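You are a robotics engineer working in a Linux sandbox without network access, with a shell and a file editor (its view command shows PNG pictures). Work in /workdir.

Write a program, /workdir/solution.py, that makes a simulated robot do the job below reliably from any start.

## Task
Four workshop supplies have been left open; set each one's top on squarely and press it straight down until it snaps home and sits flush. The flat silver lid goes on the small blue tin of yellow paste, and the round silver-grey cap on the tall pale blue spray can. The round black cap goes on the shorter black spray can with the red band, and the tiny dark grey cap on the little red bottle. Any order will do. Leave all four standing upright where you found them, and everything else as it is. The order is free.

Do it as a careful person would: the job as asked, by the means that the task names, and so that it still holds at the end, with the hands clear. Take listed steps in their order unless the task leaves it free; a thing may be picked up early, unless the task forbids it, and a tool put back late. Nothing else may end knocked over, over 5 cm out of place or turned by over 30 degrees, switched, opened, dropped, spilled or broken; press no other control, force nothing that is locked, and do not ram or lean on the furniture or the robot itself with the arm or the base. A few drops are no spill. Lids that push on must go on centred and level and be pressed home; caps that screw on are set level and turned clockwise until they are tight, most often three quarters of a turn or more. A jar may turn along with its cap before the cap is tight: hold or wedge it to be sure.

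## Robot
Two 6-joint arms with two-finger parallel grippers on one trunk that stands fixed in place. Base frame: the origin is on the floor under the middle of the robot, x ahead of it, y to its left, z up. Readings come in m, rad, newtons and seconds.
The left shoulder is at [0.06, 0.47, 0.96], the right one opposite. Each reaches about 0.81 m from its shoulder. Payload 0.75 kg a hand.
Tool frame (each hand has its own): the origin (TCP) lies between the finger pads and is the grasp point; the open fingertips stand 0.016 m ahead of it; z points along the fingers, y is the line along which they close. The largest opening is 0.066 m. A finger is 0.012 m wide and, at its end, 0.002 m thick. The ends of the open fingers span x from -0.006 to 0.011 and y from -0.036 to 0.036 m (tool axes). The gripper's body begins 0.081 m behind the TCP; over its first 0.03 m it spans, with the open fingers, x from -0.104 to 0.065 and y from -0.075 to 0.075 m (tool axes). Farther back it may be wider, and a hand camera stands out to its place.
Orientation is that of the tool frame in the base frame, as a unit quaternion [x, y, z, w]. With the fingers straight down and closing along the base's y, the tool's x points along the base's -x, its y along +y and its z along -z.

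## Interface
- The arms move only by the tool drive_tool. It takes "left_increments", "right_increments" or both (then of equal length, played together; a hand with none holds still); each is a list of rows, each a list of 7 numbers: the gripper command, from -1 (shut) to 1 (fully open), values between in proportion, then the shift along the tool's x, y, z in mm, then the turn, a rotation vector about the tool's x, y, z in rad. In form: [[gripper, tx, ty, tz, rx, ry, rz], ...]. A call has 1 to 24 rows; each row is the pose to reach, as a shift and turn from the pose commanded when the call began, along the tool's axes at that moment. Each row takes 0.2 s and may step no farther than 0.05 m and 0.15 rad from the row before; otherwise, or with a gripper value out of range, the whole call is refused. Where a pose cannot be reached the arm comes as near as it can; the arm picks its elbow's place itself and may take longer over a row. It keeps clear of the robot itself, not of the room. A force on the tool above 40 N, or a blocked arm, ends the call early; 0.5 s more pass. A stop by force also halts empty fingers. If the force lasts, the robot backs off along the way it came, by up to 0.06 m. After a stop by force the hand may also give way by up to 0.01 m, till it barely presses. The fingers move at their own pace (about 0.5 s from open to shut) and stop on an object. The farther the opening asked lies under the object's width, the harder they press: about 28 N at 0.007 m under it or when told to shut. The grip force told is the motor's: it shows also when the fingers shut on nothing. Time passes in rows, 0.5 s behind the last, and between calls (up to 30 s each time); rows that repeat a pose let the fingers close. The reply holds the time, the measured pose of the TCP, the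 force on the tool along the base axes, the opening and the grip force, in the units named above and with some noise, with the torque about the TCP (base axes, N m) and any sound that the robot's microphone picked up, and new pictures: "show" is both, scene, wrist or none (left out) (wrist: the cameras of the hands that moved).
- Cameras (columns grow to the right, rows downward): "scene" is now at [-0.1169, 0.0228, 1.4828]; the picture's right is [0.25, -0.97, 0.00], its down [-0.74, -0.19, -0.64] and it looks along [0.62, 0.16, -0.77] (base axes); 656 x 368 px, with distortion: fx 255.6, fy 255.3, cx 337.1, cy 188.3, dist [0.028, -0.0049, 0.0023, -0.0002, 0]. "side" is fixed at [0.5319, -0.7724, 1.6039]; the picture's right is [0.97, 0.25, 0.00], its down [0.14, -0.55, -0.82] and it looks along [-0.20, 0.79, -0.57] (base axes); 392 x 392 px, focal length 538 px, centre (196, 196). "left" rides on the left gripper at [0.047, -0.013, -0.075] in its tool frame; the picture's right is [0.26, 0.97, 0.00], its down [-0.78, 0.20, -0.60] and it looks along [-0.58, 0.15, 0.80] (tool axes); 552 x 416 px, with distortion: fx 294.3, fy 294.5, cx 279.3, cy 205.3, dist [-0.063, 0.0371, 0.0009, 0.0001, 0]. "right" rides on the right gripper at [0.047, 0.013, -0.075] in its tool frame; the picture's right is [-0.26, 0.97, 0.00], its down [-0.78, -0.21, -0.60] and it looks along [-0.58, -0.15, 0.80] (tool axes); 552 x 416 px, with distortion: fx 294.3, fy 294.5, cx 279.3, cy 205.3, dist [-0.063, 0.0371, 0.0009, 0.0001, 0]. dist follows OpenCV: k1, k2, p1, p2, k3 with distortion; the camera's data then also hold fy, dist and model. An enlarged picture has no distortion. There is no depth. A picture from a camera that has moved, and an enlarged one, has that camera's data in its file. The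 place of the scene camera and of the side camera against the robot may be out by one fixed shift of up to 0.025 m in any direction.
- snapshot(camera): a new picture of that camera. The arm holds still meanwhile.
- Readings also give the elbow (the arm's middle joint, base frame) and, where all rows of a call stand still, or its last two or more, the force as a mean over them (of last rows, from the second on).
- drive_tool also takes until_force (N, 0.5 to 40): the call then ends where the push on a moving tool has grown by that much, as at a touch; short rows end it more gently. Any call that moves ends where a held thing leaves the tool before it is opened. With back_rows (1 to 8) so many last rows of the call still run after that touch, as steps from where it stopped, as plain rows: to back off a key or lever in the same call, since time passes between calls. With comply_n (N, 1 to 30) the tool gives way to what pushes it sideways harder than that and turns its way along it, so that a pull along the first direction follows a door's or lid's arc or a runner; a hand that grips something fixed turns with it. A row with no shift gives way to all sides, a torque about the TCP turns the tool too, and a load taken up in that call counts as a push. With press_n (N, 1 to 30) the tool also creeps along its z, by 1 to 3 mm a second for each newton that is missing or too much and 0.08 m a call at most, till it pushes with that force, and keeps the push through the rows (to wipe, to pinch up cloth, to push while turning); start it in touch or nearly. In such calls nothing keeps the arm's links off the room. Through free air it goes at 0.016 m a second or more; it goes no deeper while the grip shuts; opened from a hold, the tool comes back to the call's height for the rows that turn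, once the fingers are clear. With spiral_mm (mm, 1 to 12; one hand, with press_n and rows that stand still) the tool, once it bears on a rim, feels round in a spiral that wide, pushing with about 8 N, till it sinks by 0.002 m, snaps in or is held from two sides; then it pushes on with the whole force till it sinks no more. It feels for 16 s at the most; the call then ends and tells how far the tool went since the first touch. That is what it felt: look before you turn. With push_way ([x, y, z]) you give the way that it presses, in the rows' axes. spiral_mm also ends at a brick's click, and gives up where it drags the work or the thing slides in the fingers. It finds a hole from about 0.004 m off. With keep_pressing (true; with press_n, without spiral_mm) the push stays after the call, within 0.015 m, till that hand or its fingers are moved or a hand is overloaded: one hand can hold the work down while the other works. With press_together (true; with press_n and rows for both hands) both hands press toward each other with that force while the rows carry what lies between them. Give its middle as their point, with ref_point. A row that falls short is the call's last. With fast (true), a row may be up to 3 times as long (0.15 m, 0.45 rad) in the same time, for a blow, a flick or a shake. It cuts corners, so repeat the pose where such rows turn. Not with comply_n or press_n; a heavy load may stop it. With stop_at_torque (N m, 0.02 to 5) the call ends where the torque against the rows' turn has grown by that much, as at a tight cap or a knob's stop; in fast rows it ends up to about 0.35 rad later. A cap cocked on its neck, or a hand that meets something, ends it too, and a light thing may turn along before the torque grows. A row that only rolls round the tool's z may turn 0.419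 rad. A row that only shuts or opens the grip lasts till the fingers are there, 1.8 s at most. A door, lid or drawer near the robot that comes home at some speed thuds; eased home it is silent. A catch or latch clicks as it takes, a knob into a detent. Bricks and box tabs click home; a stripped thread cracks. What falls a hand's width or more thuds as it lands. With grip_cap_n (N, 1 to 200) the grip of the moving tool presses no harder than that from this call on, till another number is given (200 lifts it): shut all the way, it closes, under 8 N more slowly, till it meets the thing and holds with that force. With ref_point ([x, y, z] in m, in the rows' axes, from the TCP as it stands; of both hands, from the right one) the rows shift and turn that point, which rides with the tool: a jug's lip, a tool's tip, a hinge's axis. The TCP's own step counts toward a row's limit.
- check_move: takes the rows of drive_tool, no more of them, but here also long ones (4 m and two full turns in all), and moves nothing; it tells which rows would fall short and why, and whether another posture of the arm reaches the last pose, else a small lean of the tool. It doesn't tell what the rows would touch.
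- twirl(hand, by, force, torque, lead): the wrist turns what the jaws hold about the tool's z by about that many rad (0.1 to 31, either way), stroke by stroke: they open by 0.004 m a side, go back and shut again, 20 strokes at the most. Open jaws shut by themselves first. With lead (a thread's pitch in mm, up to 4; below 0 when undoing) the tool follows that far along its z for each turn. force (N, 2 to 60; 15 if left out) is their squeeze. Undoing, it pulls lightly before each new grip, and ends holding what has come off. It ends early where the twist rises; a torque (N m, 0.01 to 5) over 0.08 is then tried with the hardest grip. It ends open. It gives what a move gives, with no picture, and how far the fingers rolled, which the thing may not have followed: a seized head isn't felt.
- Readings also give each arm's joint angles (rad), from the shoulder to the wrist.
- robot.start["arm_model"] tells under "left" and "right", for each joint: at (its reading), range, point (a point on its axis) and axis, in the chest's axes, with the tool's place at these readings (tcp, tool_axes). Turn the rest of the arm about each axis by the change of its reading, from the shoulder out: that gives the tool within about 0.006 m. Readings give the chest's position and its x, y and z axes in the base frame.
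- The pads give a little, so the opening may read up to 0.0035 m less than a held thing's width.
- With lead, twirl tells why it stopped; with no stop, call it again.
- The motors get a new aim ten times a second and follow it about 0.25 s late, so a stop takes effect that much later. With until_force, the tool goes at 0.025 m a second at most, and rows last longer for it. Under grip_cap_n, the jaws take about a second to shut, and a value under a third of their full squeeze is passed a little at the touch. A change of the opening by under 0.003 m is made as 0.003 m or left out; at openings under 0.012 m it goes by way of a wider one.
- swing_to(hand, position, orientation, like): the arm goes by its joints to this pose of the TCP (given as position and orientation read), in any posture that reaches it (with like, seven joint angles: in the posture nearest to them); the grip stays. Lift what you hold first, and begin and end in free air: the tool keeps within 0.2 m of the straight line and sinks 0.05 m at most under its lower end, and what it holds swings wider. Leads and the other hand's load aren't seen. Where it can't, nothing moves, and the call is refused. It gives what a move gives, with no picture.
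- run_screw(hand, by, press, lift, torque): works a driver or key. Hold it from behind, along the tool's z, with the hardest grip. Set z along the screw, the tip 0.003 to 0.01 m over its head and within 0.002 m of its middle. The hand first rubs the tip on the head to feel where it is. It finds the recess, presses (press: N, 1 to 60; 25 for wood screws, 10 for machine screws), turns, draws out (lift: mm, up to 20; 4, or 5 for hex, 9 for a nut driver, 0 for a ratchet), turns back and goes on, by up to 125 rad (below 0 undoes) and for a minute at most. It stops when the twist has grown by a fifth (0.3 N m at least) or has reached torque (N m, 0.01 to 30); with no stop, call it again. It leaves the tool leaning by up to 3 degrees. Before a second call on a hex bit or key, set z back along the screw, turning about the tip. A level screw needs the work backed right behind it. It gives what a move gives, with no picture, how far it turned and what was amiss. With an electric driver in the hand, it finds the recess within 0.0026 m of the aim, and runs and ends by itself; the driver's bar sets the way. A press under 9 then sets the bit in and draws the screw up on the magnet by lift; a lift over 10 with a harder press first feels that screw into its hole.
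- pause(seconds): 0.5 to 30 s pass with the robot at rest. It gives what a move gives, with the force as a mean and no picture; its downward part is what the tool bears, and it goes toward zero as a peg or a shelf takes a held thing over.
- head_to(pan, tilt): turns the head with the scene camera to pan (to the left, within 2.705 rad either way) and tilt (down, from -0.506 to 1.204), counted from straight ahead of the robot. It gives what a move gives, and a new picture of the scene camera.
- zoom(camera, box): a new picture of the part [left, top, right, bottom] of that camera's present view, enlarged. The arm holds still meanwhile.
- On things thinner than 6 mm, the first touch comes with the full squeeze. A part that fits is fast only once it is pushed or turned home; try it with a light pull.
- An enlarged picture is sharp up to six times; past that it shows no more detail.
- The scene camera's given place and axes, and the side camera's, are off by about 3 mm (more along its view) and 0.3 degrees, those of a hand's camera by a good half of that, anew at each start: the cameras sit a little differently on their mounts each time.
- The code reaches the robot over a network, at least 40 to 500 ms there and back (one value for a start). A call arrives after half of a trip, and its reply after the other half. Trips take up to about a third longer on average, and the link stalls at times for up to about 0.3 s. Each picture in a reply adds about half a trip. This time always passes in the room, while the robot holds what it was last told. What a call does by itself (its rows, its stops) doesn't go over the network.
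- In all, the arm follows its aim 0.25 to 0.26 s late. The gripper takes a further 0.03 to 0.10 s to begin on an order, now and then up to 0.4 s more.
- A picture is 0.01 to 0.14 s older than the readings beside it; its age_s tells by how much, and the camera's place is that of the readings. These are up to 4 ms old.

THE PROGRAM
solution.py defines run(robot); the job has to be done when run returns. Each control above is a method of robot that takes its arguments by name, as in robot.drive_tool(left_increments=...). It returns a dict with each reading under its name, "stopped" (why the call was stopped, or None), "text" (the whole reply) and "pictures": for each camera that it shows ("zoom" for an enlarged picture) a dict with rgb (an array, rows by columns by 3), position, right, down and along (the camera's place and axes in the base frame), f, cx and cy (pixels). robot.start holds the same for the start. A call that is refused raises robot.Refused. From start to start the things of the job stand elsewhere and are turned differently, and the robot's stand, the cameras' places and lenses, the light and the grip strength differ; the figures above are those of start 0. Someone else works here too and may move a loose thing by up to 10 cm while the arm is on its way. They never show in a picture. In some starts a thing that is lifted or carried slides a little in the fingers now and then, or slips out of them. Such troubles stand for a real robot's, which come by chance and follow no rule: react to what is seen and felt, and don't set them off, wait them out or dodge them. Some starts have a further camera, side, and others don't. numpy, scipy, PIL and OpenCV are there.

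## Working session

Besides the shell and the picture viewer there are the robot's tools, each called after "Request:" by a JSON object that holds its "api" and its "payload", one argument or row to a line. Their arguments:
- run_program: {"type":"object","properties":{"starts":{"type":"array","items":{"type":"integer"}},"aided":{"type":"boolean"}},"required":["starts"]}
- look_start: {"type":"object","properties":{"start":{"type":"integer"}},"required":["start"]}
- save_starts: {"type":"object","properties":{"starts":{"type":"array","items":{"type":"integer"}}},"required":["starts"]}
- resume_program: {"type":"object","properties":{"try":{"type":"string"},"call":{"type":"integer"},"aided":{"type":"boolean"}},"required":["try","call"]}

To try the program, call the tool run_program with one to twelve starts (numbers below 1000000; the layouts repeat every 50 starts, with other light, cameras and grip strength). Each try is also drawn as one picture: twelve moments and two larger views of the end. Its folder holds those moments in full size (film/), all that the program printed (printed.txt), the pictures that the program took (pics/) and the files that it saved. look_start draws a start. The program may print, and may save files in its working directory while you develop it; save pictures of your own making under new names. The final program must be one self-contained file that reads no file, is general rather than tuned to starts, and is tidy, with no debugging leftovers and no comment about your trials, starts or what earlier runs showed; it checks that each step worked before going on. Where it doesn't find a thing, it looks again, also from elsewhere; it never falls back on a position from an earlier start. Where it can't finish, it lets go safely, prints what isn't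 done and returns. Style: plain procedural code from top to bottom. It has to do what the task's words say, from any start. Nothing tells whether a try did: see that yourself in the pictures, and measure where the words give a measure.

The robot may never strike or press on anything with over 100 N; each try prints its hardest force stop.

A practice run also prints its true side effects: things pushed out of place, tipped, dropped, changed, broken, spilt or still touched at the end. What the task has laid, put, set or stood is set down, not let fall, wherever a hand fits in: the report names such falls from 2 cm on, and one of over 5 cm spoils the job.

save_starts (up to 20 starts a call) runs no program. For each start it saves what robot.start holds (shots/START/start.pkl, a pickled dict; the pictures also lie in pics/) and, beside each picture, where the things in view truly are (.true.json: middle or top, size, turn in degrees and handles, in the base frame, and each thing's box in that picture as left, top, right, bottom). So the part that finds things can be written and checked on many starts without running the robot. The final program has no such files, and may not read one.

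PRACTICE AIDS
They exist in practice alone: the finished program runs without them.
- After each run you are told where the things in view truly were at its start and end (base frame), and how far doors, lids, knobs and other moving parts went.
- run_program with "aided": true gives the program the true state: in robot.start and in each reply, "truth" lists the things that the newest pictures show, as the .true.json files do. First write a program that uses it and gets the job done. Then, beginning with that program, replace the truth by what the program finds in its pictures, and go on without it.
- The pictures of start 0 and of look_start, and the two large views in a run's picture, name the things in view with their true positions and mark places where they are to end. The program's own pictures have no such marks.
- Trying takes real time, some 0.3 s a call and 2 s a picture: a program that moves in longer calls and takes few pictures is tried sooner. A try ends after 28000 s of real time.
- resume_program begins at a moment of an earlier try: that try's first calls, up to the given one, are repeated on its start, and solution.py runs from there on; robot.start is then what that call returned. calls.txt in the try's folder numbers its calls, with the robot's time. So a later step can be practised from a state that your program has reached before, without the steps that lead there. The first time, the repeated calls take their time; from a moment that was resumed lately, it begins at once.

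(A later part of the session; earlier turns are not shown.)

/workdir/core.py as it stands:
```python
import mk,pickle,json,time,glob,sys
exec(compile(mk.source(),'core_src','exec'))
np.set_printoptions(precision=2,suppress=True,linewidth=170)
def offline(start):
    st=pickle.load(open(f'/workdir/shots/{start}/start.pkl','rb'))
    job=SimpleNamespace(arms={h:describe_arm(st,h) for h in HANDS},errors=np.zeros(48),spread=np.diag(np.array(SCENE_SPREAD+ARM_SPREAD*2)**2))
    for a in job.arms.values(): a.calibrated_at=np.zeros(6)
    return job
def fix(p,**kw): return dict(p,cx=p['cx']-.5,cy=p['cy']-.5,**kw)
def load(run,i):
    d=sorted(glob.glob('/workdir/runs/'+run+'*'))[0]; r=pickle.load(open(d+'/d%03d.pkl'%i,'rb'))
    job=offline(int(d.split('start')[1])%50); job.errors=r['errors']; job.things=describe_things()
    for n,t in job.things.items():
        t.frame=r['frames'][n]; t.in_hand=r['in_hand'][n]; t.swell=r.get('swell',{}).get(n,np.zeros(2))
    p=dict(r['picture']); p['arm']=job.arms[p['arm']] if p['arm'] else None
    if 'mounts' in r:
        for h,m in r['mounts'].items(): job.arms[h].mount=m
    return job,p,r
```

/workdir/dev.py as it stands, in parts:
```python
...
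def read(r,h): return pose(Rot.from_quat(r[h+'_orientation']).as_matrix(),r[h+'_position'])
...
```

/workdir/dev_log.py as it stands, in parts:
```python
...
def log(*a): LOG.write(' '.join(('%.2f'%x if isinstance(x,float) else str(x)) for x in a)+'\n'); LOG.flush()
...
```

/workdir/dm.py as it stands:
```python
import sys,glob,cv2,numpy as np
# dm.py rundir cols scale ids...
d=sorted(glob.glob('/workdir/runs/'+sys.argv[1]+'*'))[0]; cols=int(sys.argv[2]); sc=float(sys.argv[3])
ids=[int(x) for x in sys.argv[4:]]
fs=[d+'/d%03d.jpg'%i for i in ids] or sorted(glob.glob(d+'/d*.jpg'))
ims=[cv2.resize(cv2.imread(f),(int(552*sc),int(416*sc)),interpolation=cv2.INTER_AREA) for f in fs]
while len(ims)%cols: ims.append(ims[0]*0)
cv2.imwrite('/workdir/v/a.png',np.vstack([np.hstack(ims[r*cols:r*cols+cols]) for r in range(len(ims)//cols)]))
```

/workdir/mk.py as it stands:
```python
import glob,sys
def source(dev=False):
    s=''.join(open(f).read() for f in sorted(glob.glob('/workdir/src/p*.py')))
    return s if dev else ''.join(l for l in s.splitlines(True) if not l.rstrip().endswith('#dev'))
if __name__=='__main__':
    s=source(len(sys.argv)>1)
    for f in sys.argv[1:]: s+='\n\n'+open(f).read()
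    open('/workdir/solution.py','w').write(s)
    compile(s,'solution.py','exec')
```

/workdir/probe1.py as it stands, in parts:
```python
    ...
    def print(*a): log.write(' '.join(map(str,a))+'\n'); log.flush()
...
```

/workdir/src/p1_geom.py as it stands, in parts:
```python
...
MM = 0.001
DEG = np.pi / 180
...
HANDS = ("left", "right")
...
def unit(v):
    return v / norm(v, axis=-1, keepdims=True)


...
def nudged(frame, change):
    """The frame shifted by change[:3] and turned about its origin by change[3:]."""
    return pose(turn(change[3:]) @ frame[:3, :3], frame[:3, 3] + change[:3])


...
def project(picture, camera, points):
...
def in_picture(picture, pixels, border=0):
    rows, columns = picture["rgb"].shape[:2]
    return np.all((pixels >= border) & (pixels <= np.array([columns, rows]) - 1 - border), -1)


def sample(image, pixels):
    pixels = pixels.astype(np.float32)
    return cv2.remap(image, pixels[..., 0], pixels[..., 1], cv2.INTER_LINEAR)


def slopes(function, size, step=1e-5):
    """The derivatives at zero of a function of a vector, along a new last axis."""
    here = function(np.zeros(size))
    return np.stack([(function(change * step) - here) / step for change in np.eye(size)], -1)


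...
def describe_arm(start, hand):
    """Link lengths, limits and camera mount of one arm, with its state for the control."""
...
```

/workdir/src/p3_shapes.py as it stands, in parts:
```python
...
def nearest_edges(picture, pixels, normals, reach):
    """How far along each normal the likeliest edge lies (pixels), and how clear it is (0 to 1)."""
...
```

```bash
cd /workdir && grep -v '^[a-z].* \[.*\] 0\.[0-9]*$' runs/015_start0/log.txt | sed 's/ gap [0-9.]* {}//; s/blue can:.*//; s/ swell/ sw/' | awk '!/step/ || /heard/ || NR%3==0' | cut -c1-260; python dm.py 015_start6 4 0.68 6 7 8 9 11 14 15 16 17 20 22 25
```

```text
cal 5 72.44 2.84
cal 5 123.82 4.50
== silver cap left 51.00 30.00 137.41 18.17
 look 1 1 0.86 [ 0.2  0.1 -0.2 -0.1  0.   0. ] [394.3  48.7 899.8] silver ca:[400  48 919] t0 y-90.0
 look 2 1 0.87 [-0.4 -0.3  0.4  0.   0.  -0. ] [393.8  48.5 900.2] silver ca:[400  48 919] t0 y-90.0
 off [ 0.1  0.1 -0.5  0.   0.3  0.4] F [-1.7  2.8  2.5]
 look 3 1 0.77 [-0.3 -0.4  0.1 -0.  -0.   0. ] [393.5  48.1 900.3] silver ca:[400  48 919] t0 y-90.0
 held 4 1 0.80 0.00 slip [ 1.4 -0.7 -2.2  0.2  0.  -0.1] base [0. 0. 0. 0. 0. 0.] REL [-149.3   -4.1    0.7   -0.1    0.2    0. ] sw [-6.2 -0.9] gap 46.40 silver ca:[400  48 919] t0 y-90.0 
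 held 5 1 0.71 0.00 slip [ 0.3 -0.  -0.2 -0.1  0.   0.1] base [0. 0. 0. 0. 0. 0.] REL [-149.5   -4.4   23.9   -0.     0.1    0. ] sw [-6.4  0.1] gap 46.40 silver ca:[400  48 942] t0 y-90.0 
 held 6 0 0.70 0.28 slip [ 2.  -0.1  0.9 -0.1  0.1 -0.1] base [-0.1 -1.3  0.3  0.  -0.   0. ] REL [ -0.6   2.5 209.    0.3   0.    0. ] sw [-6.5 10.6] gap 46.40 silver ca:[ 549   49 1129] t0 y-164.0 
 held 7 0 0.69 0.57 slip [-0.4  0.1  0.4  0.1  0.1  0. ] base [-1.8  0.7 -0.8 -0.  -0.  -0. ] REL [  2.1  -1.4 200.1  -0.3   0.5   0. ] sw [-3.  10.3] gap 48.10 silver ca:[ 550   47 1120] t0 y-165.0 
 held 8 0 0.73 0.62 slip [-0.   0.1  0.   0.1  0.   0.1] base [ 0.4  0.4  0.4  0.  -0.   0. ] REL [  0.6   0.6 188.2  -0.3   0.2   0. ] sw [-3.  10.4] gap 48.10 silver ca:[ 548   49 1108] t0 y-165.0 
 held 9 0 0.71 0.65 slip [ 0.  -0.  -0.1  0.1  0.4  0. ] base [-0.6  0.3  0.5  0.  -0.   0. ] REL [  0.3   0.  183.7  -0.5  -0.1   0. ] sw [-3.  10.9] gap 48.10 silver ca:[ 547   49 1104] t1 y-165.0 
 held 10 0 0.71 0.63 slip [ 0.3 -0.  -0.7  0.1  0.   0.1] base [ 0.3 -0.2 -0.1  0.   0.  -0. ] REL [  0.    0.1 185.8  -0.8   0.1   0. ] sw [-4.2 10.2] gap 47.50 silver ca:[ 548   48 1106] t1 y-165.0 
   step [  0.5  -0.5 174.5   0.9  -0.2   0. ] F [-15.9  12.9  -7.5] lead [ 3.6  1.3 -0.8 -4.6 -3.4  7.4]
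   step [  0.4   0.4 173.5  -0.    0.2   0. ] F [-1.7  1.   4.6] lead [ 1.8  8.  -5.8  3.5  5.5 -1.1]
   step [ -0.8   1.1 172.    0.4  -0.1   0. ] F [ 6.2 -4.5 -1.5] lead [ -3.3 -34.3  14.3  11.2 -11.2  -8.1]
   step [  0.3  -0.1 171.3  -0.1   0.2   0. ] F [ 2.5 -2.5 10.1] lead [ 2.7 12.4 14.2 -2.   2.1  6.4]
   step [ -0.1   0.3 170.2   0.    0.1   0. ] F [-0.9 -0.3  9.9] lead [ 3.  17.  13.3  0.5  1.5 -0.6] gap 47.50 {'heard': 'snap'}
 held 11 0 0.66 0.38 slip [ 0.4 -0.  -0.6  0.2  1.7 -0.1] base [ 0.8 -1.4  0.1 -0.   0.   0. ] REL [ -1.7   1.9 170.9   1.4  -0.9   0. ] sw [-4.2  9.8] gap 47.50 silver ca:[ 548   48 1092] t1 y-165.0 
 end silver ca:[ 545   50 1091] t0 y-165.0 
== tiny cap left 15.00 330.00 440.79 24.25
 look 12 1 0.91 [-0.3  0.1  0.3 -0.  -0.   0. ] [393.4 279.1 900.3] tiny cap:[400 278 907] t0 y-90.0
 look 13 1 0.82 [-0.1 -0.1  0.   0.   0.   0. ] [393.3 279.  900.3] tiny cap:[400 278 907] t0 y-90.0
 off [ 0.5  0.1 -0.1  0.6  0.3  0.3] F [-11.4   5.4  -0.4]
 look 14 1 0.77 [ 0.1  0.  -0.1  0.  -0.   0. ] [393.3 279.  900.3] tiny cap:[400 278 907] t0 y-90.0
 held 15 1 0.84 0.00 slip [-0.6 -0.4 -0.6  0.   0.2  0. ] base [0. 0. 0. 0. 0. 0.] REL [ -49.1 -129.5    0.9    0.2   -0.     0. ] sw [ 0.  -0.7] gap 15.40 tiny cap:[401 278 907] t0 y-90.0 bottle:[449 407 925] t0 y-53.0
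 held 16 1 0.83 0.00 slip [-0.  -0.  -0.   0.1 -0.1  0. ] base [0. 0. 0. 0. 0. 0.] REL [ -51.7 -128.2   17.5    0.9   -0.3    0. ] sw [ 0.  -0.8] gap 15.40 tiny cap:[398 280 924] t1 y-90.0 bottle:[449 407 925] t0 y-53.0
 held 17 1 0.69 0.86 slip [-0.   0.1  0.1 -0.2  0.2  0.1] base [-0.3 -0.2 -0.2  0.  -0.   0.8] REL [-0.1  1.  71.8 -0.3 -0.   0. ] sw [-0.  -1.6] gap 15.40 tiny cap:[449 408 978] t1 y-67.0 bottle:[449 407 925] t0 y-53.0
 held 18 1 0.81 0.85 slip [ 0.1 -0.1 -0.3  0.1  0.2  0. ] base [ 0.1 -0.2  0.  -0.  -0.   0.4] REL [ 0.7  0.9 58.8  0.8 -0.4  0. ] sw [ 0.  -2.2] gap 15.40 tiny cap:[451 408 965] t0 y-66.0 bottle:[449 407 925] t0 y-53.0
 held 19 1 0.86 0.83 slip [-0.   0.  -0.  -0.1  0.   0.1] base [-0.1  0.2  0.4 -0.   0.  -0.1] REL [-1.1  0.6 51.9 -0.1 -0.4  0. ] sw [ 0.  -2.4] gap 15.40 tiny cap:[448 408 958] t1 y-66.0 bottle:[449 407 925] t0 y-53.0
 held 20 1 0.86 0.84 slip [ 0.   0.  -0.1 -0.1  0.1  0.1] base [ 0.1  0.1 -0.1 -0.   0.   0.3] REL [ 0.5 -0.1 47.6  0.5  0.3  0. ] sw [ 0.  -2.5] gap 15.40 tiny cap:[450 407 954] t0 y-66.0 bottle:[449 407 925] t0 y-53.0
 held 21 1 0.87 0.85 slip [-0.1  0.   0.1 -0.  -0.1  0. ] base [-0.   0.1  0.  -0.  -0.   0. ] REL [-0.2  0.3 47.5  0.7 -0.   0. ] sw [-0.  -2.1] gap 14.60 tiny cap:[449 407 954] t0 y-66.0 bottle:[449 407 925] t0 y-53.0
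   step [ 1.2  0.3 45.3 -0.   0.   0. ] F [17.  -1.6  1.9] lead [ -7.  -26.8  11.1  12.8  -9.6 -10.4]
   step [ 0.2 -0.  41.8 -0.3 -0.1  0. ] F [-2.9  1.1  1.7] lead [-2.5  5.5 -6.1 13.1 10.4 -5.9]
   step [ 1.1 -0.7 41.6 -0.1  0.4  0. ] F [ 1.7  0.4 11.4] lead [-5.1 13.3  8.9 12.8 -3.2 -7.8]
   step [ 0.1 -0.  40.4 -0.   0.1  0. ] F [ 7.6 -2.9 15.1] lead [ -1.7  15.7  11.5  14.5   4.1 -10. ] gap 14.60 {'heard': 'snap'}
 held 22 1 0.89 0.82 slip [-0.2  0.   0.3  0.1 -0.3 -0. ] base [ 0.9  0.  -0.1 -0.1  0.   0.4] REL [-0.3  0.  40.4 -0.3  0.1  0. ] sw [-0.  -0.8] gap 14.60 tiny cap:[450 407 947] t1 y-66.0 bottle:[450 407 925] t0 y-53.0
 end tiny cap:[450 407 947] t0 y-66.0 bottle:[450 407 925] t0 y-53.0
== lid right 30.00 90.08 702.09 32.67
 look 23 1 0.83 [ 0.5 -1.3  0.6 -0.2 -0.  -0.1] [394.  -72.6 900.8] lid:[400 -72 902] t0 y-90.0
 look 24 1 0.84 [-0.1 -0.3  0.1  0.  -0.   0. ] [393.9 -73.  900.9] lid:[400 -72 902] t0 y-90.0
 off [-0.   0.3  0.   0.1  0.4 -0.2] F [-1.5  0.1  5.1]
 look 25 1 0.86 [ 0.   0.1 -0.1  0.1  0.   0.1] [394.  -72.9 900.8] lid:[400 -72 902] t0 y-90.0
 held 26 1 0.86 0.00 slip [ 0.1  0.2 -0.6  0.1 -0.2  0.4] base [0. 0. 0. 0. 0. 0.] REL [-169.2   76.7    0.6   -0.    -0.1  -62.8] sw [0.  0.1] gap 41.60 lid:[401 -72 903] t0 y-90.0 tin:[ 570 -150  908] t0 y-27.0
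 held 27 1 0.79 0.00 slip [-0.   0.   0.   0.  -0.1 -0. ] base [0. 0. 0. 0. 0. 0.] REL [-169.5   75.2   20.3    0.     0.3  -62.7] sw [-0.  0.] gap 41.60 lid:[401 -74 922] t0 y-90.0 tin:[ 570 -150  908] t0 y-27.0
 held 28 1 0.90 0.50 slip [ 0.4  0.  -0.2  0.  -0.3 -0.1] base [-0.3  0.6  0.2 -0.   0.   0.2] REL [-2.4  4.3 35.   0.2 -0.2  0.4] sw [ 0. -0.] gap 41.60 lid:[ 569 -147  937] t1 y153.0 tin:[ 570 -150  908] t0 y-27.0
 held 29 1 0.86 0.47 slip [0.  0.  0.1 0.  0.  0. ] base [ 0.1 -0.2 -0.2  0.   0.  -0.1] REL [-0.2  0.  24.8 -0.   0.3 -0.4] sw [-0.  -0.1] gap 41.60 lid:[ 571 -151  927] t0 y152.0 tin:[ 570 -150  908] t0 y-27.0
 held 30 1 0.86 0.44 slip [-0.   0.  -0.   0.1 -0.5 -0.1] base [ 0.7 -0.  -0.3  0.   0.   0.4] REL [-1.4 -0.3 19.7 -0.1  0.2 -0.2] sw [ 0.  -0.1] gap 41.60 lid:[ 571 -151  921] t0 y153.0 tin:[ 571 -151  908] t0 y-27.0
 held 31 1 0.84 0.40 slip [-0.  -0.  -0.1 -0.  -0.4 -0. ] base [ 0.2  0.3  0.4 -0.  -0.   0.1] REL [ 0.3 -0.4 20.1 -0.6 -0.5  0.6] sw [ 0.  -0.1] gap 41.60 lid:[ 573 -151  922] t1 y154.0 tin:[ 572 -151  908] t0 y-25.0
 held 32 1 0.89 0.31 slip [ 0.   0.  -0.1 -0.1  0.   0. ] base [ 1.2 -0.3 -0.9  0.   0.  -0.1] REL [-0.2 -0.5 22.7 -0.8 -0.5  0.8] sw [ 0.  -0.1] gap 40.80 lid:[ 573 -151  923] t1 y154.0 tin:[ 573 -151  908] t0 y-25.0
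   step [ 0.3  0.5 20.  -0.2 -0.2  0.3] F [23.  19.5  1.8] lead [  4.7 -45.1  14.6   4.2  -7.9   7.8]
   step [-0.1  0.  18.6 -0.2 -0.1  0.2] F [-11.8 -11.2   2.4] lead [-1.3  9.   2.1 14.   2.   1.5] gap 40.80 {'heard': 'snap'}
 held 33 1 0.89 0.45 slip [-0.  -0.1 -0.1  0.  -0.  -0. ] base [-0.3  0.3  1.  -0.  -0.   0.2] REL [ 0.2 -0.5 17.9 -0.2 -0.   0. ] sw [ 0.  -0.1] gap 40.80 lid:[ 573 -151  920] t0 y153.0 tin:[ 573 -151  908] t0 y-24.0
 end lid:[ 573 -152  920] t0 y153.0 tin:[ 573 -152  908] t0 y-24.0
938.56 40.05
```

View /workdir/v/a.png

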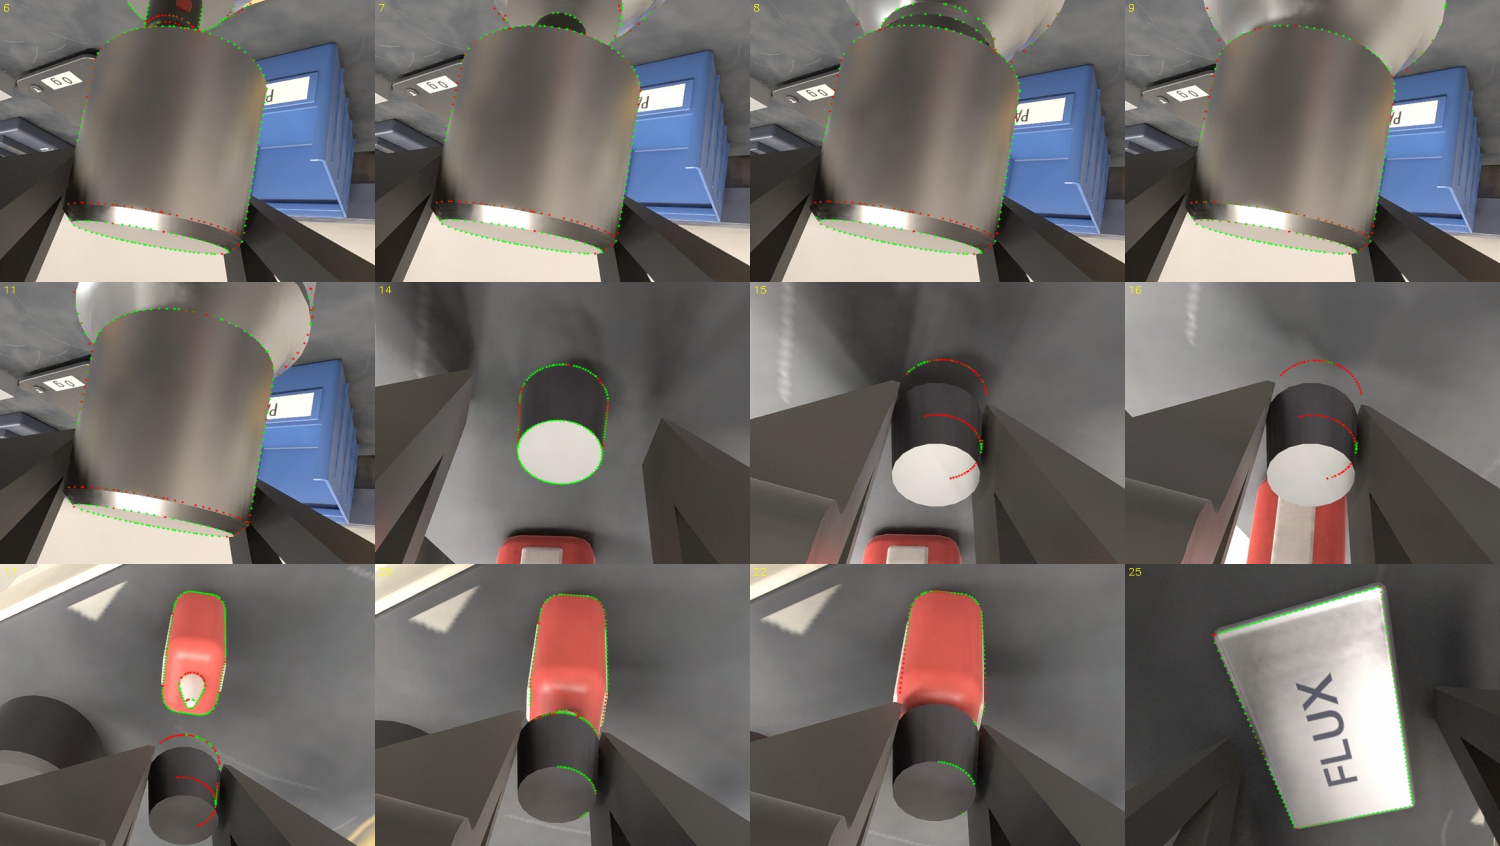

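```bash
cd /workdir && ls runs/015_start6/pics | head -100 | tr '\n' ' '; python - <<'EOF'
from core import *
for i in (14,16,17,26,27,28,5):
    job,p,r=load('015_start6',i); print(i,p['gap'],p['f'],p['arm'].name)
EOF
```

```text
000_left.json 000_left.png 000_right.json 000_right.png 000_scene.json 000_scene.png 000_side.json 000_side.png 003_scene.json 003_scene.png 004_zoom.json 004_zoom.png 005_zoom.json 005_zoom.png 006_zoom.json 006_zoom.png 007_zoom.json 007_zoom.png 008_zoom.json 008_zoom.png 009_zoom.json 009_zoom.png 010_zoom.json 010_zoom.png 011_zoom.json 011_zoom.png 014_left.json 014_left.png 016_left.json 016_left.png 019_left.json 019_left.png 022_left.json 022_left.png 025_left.json 025_left.png 029_right.json 029_right.png 032_right.json 032_right.png 034_right.json 034_right.png 038_right.json 038_right.png 041_right.json 041_right.png 047_left.json 047_left.png 048_zoom.json 048_zoom.png 051_left.json 051_left.png 052_zoom.json 052_zoom.png 064_left.json 064_left.png 065_zoom.json 065_zoom.png 068_left.json 068_left.png 069_zoom.json 069_zoom.png 071_left.json 071_left.png 072_zoom.json 072_zoom.png 076_left.json 076_left.png 077_zoom.json 077_zoom.png 088_left.json 088_left.png 090_zoom.json 090_zoom.png 098_left.json 098_left.png 099_zoom.json 099_zoom.png 110_left.json 110_left.png 111_zoom.json 111_zoom.png 113_left.json 113_left.png 114_zoom.json 114_zoom.png 131_left.json 131_left.png 133_zoom.json 133_zoom.png 137_left.json 137_left.png 144_left.json 144_left.png 145_zoom.json 145_zoom.png 147_left.json 147_left.png 148_zoom.json 148_zoom.png 14 0.0336 869.9 left
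16 0.0156 869.9 left
17 0.0156 691.2 left
26 0.0592 506.3 right
27 0.0224 518.1 right
28 0.0 511.3 right
5 0.0464 541.2 left
```

```bash
cd /workdir && ls runs/015_start6/pics | grep png | tail -42 | tr '\n' ' '; python - <<'EOF'
import cv2,glob,numpy as np
fs=sorted(glob.glob('runs/015_start6/pics/*_right.png'))
print(fs)
sel=[fs[3],fs[-8],fs[-9],fs[-10]]
ims=[cv2.resize((255*(cv2.imread(f)/255.)**.55).astype(np.uint8),None,fx=1.4,fy=1.4,interpolation=cv2.INTER_CUBIC) for f in sel]
print(sel)
cv2.imwrite('v/a.png',np.vstack([np.hstack(ims[:2]),np.hstack(ims[2:])]))
EOF
```

```text
159_left.png 160_zoom.png 162_left.png 163_zoom.png 166_left.png 167_zoom.png 170_left.png 171_zoom.png 178_left.png 179_zoom.png 186_left.png 187_zoom.png 198_left.png 199_zoom.png 202_left.png 203_zoom.png 227_left.png 228_zoom.png 233_left.png 238_right.png 239_zoom.png 241_right.png 242_zoom.png 252_right.png 254_zoom.png 256_right.png 257_zoom.png 259_right.png 260_zoom.png 262_right.png 264_zoom.png 274_right.png 275_zoom.png 286_right.png 287_zoom.png 297_right.png 298_zoom.png 301_right.png 302_zoom.png 329_right.png 330_zoom.png 334_right.png ['runs/015_start6/pics/000_right.png', 'runs/015_start6/pics/029_right.png', 'runs/015_start6/pics/032_right.png', 'runs/015_start6/pics/034_right.png', 'runs/015_start6/pics/038_right.png', 'runs/015_start6/pics/041_right.png', 'runs/015_start6/pics/238_right.png', 'runs/015_start6/pics/241_right.png', 'runs/015_start6/pics/252_right.png', 'runs/015_start6/pics/256_right.png', 'runs/015_start6/pics/259_right.png', 'runs/015_start6/pics/262_right.png', 'runs/015_start6/pics/274_right.png', 'runs/015_start6/pics/286_right.png', 'runs/015_start6/pics/297_right.png', 'runs/015_start6/pics/301_right.png', 'runs/015_start6/pics/329_right.png', 'runs/015_start6/pics/334_right.png']
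['runs/015_start6/pics/034_right.png', 'runs/015_start6/pics/259_right.png', 'runs/015_start6/pics/256_right.png', 'runs/015_start6/pics/252_right.png']
```

View /workdir/v/a.png

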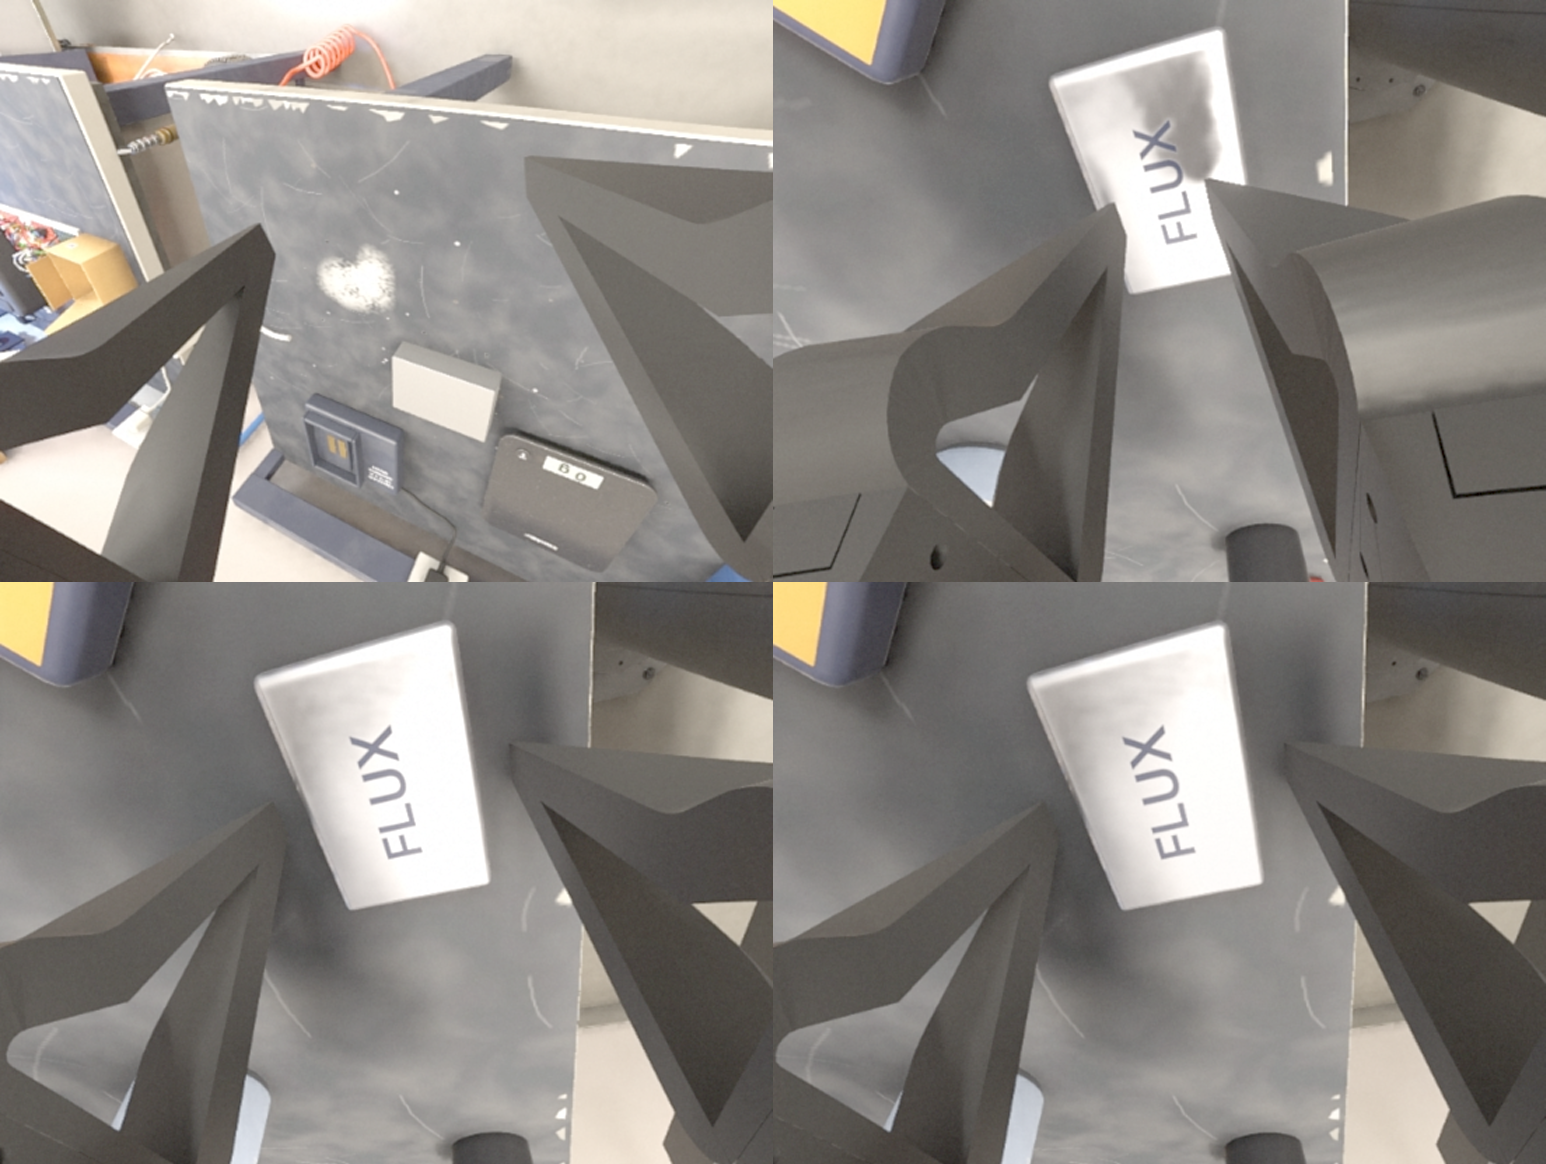

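```bash
cd /workdir && cat > t21.py <<'EOF'
from core import *
k=8; xs=np.arange(-35,45,1/k); zs=np.arange(22,-60,-1/k)
out=[]
for hand in HANDS:
  for side in (-1,1):
    acc=0; 
    for s in range(30):
        st=pickle.load(open(f'shots/{s}/start.pkl','rb')); p=fix(st['pictures'][hand]); arm=describe_arm(st,hand)
        X,Z=np.meshgrid(xs,zs); P=np.dstack([X,0*X+side*33,Z])*MM
        g=sample(p['rgb'].astype(np.float32).mean(2),project(p,arm.mount,P)); g=np.log(cv2.GaussianBlur(g,(0,0),2)+5)
        e=np.hypot(cv2.Sobel(g,-1,1,0),cv2.Sobel(g,-1,0,1)); acc=acc+np.minimum(e,.3)
        if s==4: one=g
    print(hand,arm.mount[:3,3]/MM)
    im=cv2.cvtColor((255*acc/np.percentile(acc,99.5)).clip(0,255).astype(np.uint8),8)
    for x in range(-30,45,10): cv2.line(im,(int((x+35)*k),0),(int((x+35)*k),999),(0,90+160*(x==0),0))
    for z in range(20,-60,-10): cv2.line(im,(0,int((22-z)*k)),(999,int((22-z)*k)),(0,90+160*(z==0),0))
    out.append(im)
cv2.imwrite('v/a.png',np.vstack([np.hstack(out[:2]),np.hstack(out[2:])]))
EOF
python t21.py
```

```text
left [ 47.83 -12.15 -76.26]
left [ 47.83 -12.15 -76.26]
right [ 47.04  12.07 -75.62]
right [ 47.04  12.07 -75.62]
```

View /workdir/v/a.png

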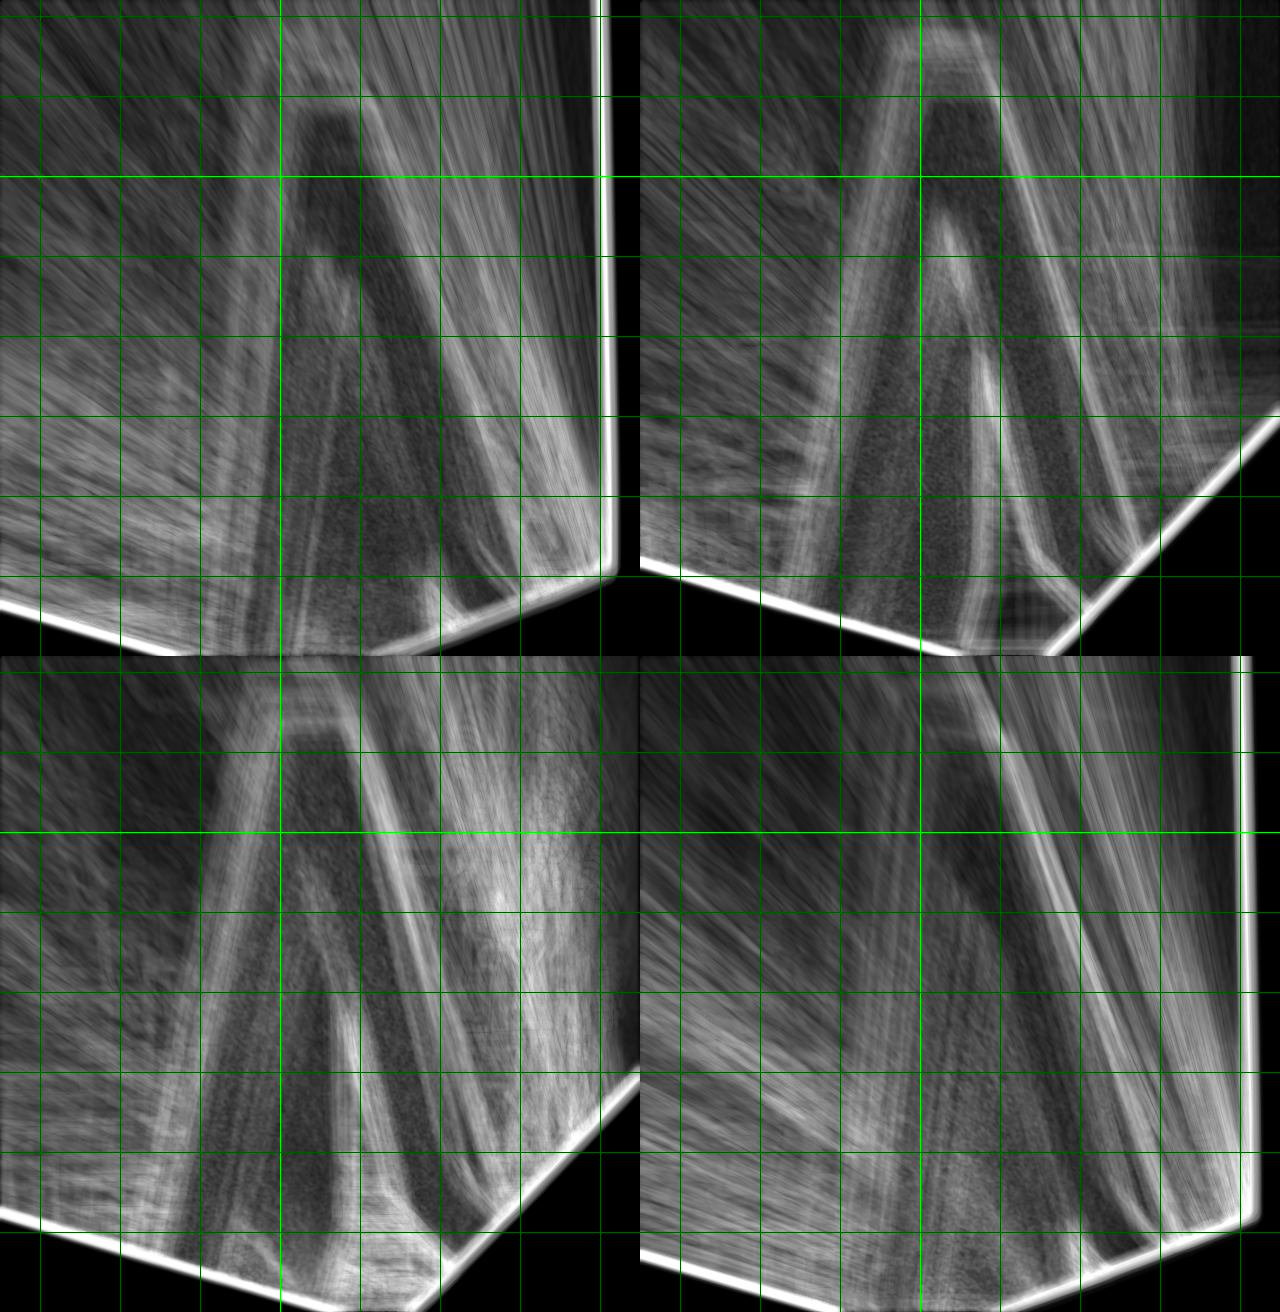

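```bash
cd /workdir && cat > t22.py <<'EOF'
from core import *
# shape: tip z, tip back x, tip front x, back x at -45, front x at -35, thickness front-outer: (x,y) at tip, (x,y) at z=-20
def segs(g,side):
    zt,xb,xf,xb2,xf2,t0,xo,t1=g; y=33
    S=[((xb,y,zt),(xf,y,zt)),((xb,y,zt),(xb2,y,-45)),((xf,y,zt),(xf2,y,-35)),((xf,y+t0,zt),(xo,y+t1,-20))]
    return [(np.array(a)*(1,side,1)*MM,np.array(b)*(1,side,1)*MM) for a,b in S]
def pts(g):
    P=[];T=[]
    for side in (-1,1):
        for (a,b),n in zip(segs(g,side),(14,30,20,25)):
            u=np.linspace(.1,.9,n)[:,None]; P.append(a+u*(b-a)); T.append(np.tile(unit(b-a),(n,1)))
    return np.vstack(P),np.vstack(T)
g=np.array([15.5,-2.3,8,-13,23.5,2,19,15.])
data=[]
for s in range(30):
    st=pickle.load(open(f'shots/{s}/start.pkl','rb'))
    for hand in HANDS: data.append([fix(st['pictures'][hand]),describe_arm(st,hand).mount,np.zeros(6),hand])
print('mount spread',[ (np.mean([d[1][:3,3] for d in data if d[3]==h],0)/MM, np.std([d[1][:3,3] for d in data if d[3]==h],0)/MM) for h in HANDS])
tr=1/np.array([2*MM]*3+[.25*DEG]*3)**2
for it,reach in enumerate((10,8,6,5,4,3,3,2,2,1.5,1.5,1.5)):
    A=np.eye(8)*1e-2; b=np.zeros(8); sup=[]
    for d in data:
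        p,m,c,_=d; P,T=pts(g); px=project(p,nudged(m,c),P); n=unit((project(p,nudged(m,c),P+1e-4*T)-px)[:,::-1]*(1,-1))
        off,cl=nearest_edges(p,px,n,reach); cl=cl*in_picture(p,px,4)
        J=slopes(lambda x:np.sum(project(p,nudged(m,c+x[:6]),pts(g+x[6:])[0])*n,1),14); st=np.zeros(6)
        for w in reach*np.array([2,1,.7,.6]):
            W=cl/(1+((off-J[:,:6]@st)/w)**2)**2/10; H=J.T*W@J; H[:6,:6]+=np.diag(tr); r=J.T*W@off; r[:6]-=tr*c; st=np.linalg.solve(H[:6,:6],r[:6])
        d[2]=c+st; K=H[6:,:6]@inv(H[:6,:6]); A+=H[6:,6:]-K@H[:6,6:]; b+=r[6:]-K@r[:6]
        sup.append(cl*np.exp(-.5*((off-J[:,:6]@st)/1.)**2))
    if it: g=g+np.linalg.solve(A,b)
    print(g,np.mean(sup).round(2))
sup=np.array(sup); print([x.mean().round(2) for x in np.split(sup,np.cumsum([14,30,20,25,14,30,20]),1)],np.sort(sup.mean(1))[:12])
for h in HANDS:
    C=np.array([d[2] for d in data if d[3]==h]); M=np.array([nudged(d[1],d[2])[:3,3] for d in data if d[3]==h])
    print(h,'change mean',C.mean(0)[:3]/MM,C.mean(0)[3:]/DEG,'sd',C.std(0)[:3]/MM,C.std(0)[3:]/DEG,'true mount',M.mean(0)/MM,M.std(0)/MM)
ims=[]
for p,m,c,_ in data[:60:10]:
    im=cv2.resize((255*(p['rgb'][:,:,::-1]/255.)**.55).astype(np.uint8),None,fx=1,fy=1)
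    for u,v in project(p,nudged(m,c),pts(g)[0]): cv2.circle(im,(int(u*16),int(v*16)),12,(0,255,0),-1,cv2.LINE_AA,4)
    ims.append(im[60:])
cv2.imwrite('v/a.png',np.vstack([np.hstack(ims[:3]),np.hstack(ims[3:])]))
EOF
python t22.py
```

```text
mount spread [(array([ 47.07, -12.43, -76.09]), array([0.39, 0.51, 0.16])), (array([ 47.17,  12.54, -75.41]), array([0.52, 0.36, 0.15]))]
[ 15.5  -2.3   8.  -13.   23.5   2.   19.   15. ] 0.36
[ 14.81  -1.04   9.02 -11.99  23.83  -0.72  18.23  16.59] 0.38
[ 15.03  -0.93   9.11 -11.98  24.23  -0.49  17.34  19.4 ] 0.42
[ 15.04  -0.89   9.15 -12.09  24.5   -0.23  16.03  23.15] 0.46
[ 14.95  -0.84   9.26 -12.27  24.6   -0.52  14.61  27.27] 0.49
[ 14.75  -0.76   9.4  -12.56  24.57  -0.89  13.47  30.57] 0.52
[ 14.66  -0.74   9.5  -12.69  24.56  -1.13  13.61  28.82] 0.56
[ 14.53  -0.73   9.51 -12.99  24.47  -0.97  14.27  24.96] 0.57
[ 14.56  -0.77   9.46 -13.16  24.41  -0.51  16.24  15.8 ] 0.6
[ 14.57  -0.8    9.42 -13.25  24.39  -0.16  16.36  15.11] 0.66
[ 14.55  -0.8    9.42 -13.27  24.39  -0.06  16.4   14.94] 0.67
[ 14.52  -0.79   9.42 -13.25  24.4   -0.03  16.42  14.86] 0.67
[np.float64(0.7), np.float64(0.59), np.float64(0.47), np.float64(0.87), np.float64(0.67), np.float64(0.62), np.float64(0.47), np.float64(0.91)] [0.34 0.48 0.55 0.57 0.59 0.59 0.6  0.6  0.6  0.6  0.61 0.61]
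left change mean [0.05 0.6  0.43] [ 0.02  0.01 -0.06] sd [1.55 0.96 1.25] [0.06 0.04 0.07] true mount [ 47.12 -11.82 -75.66] [1.46 0.83 1.25]
right change mean [-0.06 -0.47 -0.38] [-0.01 -0.01  0.04] sd [1.2  1.06 1.24] [0.07 0.03 0.08] true mount [ 47.1   12.07 -75.8 ] [1.09 0.95 1.18]
```

View /workdir/v/a.png

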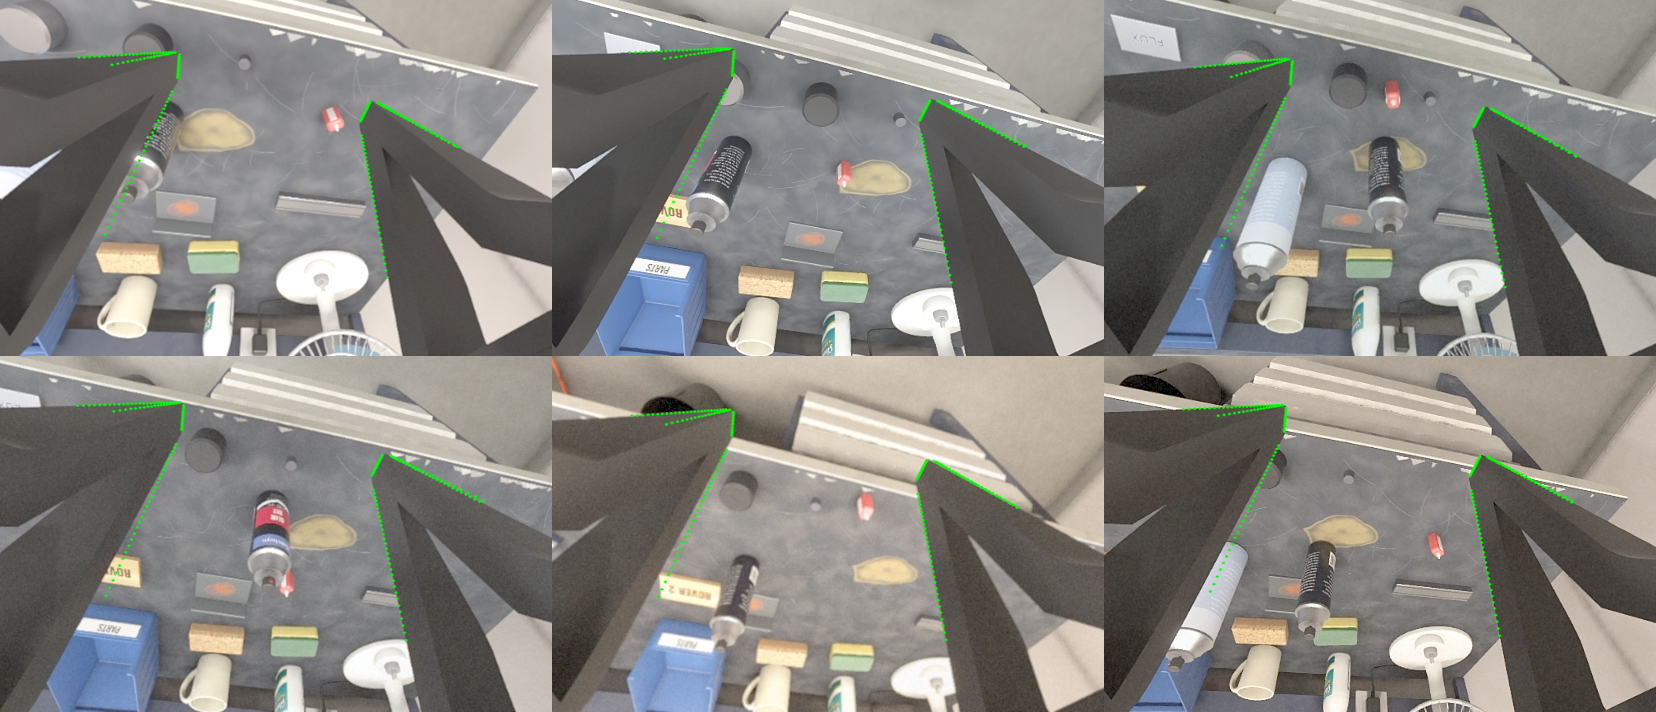

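```bash
cd /workdir && python - <<'EOF'
s=open('t22.py').read()
s=s.replace("""zt,xb,xf,xb2,xf2,t0,xo,t1=g; y=33
    S=[((xb,y,zt),(xf,y,zt)),((xb,y,zt),(xb2,y,-45)),((xf,y,zt),(xf2,y,-35)),((xf,y+t0,zt),(xo,y+t1,-20))]""","""zt,xb,xf,xb2,xf2,t0,xo,t1,yb,yf=g; y=33
    S=[((xb,y,zt),(xf,y,zt)),((xb,y,zt),(xb2,y+yb,-45)),((xf,y,zt),(xf2,y+yf,-35)),((xf,y+t0,zt),(xo,y+t1,-20))]""")
s=s.replace("g=np.array([15.5,-2.3,8,-13,23.5,2,19,15.])","g=np.array([15,-1,9,-14,23.5,0.5,17,15.,1.5,1.3])")
s=s.replace("np.eye(8)*1e-2; b=np.zeros(8)","np.eye(10)*1e-2; b=np.zeros(10)").replace(",1),14);",",1),16);")
open('t22.py','w').write(s)
EOF
python t22.py | tail -6
```

```text
[ 14.99  -1.16   9.28 -21.69  18.81   0.17  15.67  17.62   5.46  23.84] 0.89
[ 15.04  -1.18   9.26 -21.76  18.75   0.18  15.63  17.78   5.48  24.05] 0.89
[ 15.06  -1.19   9.26 -21.79  18.73   0.19  15.61  17.83   5.49  24.12] 0.9
[np.float64(0.82), np.float64(0.94), np.float64(0.82), np.float64(0.87), np.float64(0.91), np.float64(0.95), np.float64(0.87), np.float64(0.92)] [0.43 0.6  0.69 0.8  0.82 0.82 0.83 0.83 0.85 0.85 0.86 0.86]
left change mean [-0.04  0.46  0.63] [ 0.02  0.01 -0.05] sd [1.64 0.99 1.62] [0.05 0.03 0.07] true mount [ 47.03 -11.97 -75.45] [1.57 0.86 1.61]
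right change mean [ 0.05 -0.07 -0.67] [-0.01 -0.01  0.04] sd [1.42 1.14 1.85] [0.05 0.03 0.07] true mount [ 47.21  12.47 -76.08] [1.33 1.01 1.8 ]
```

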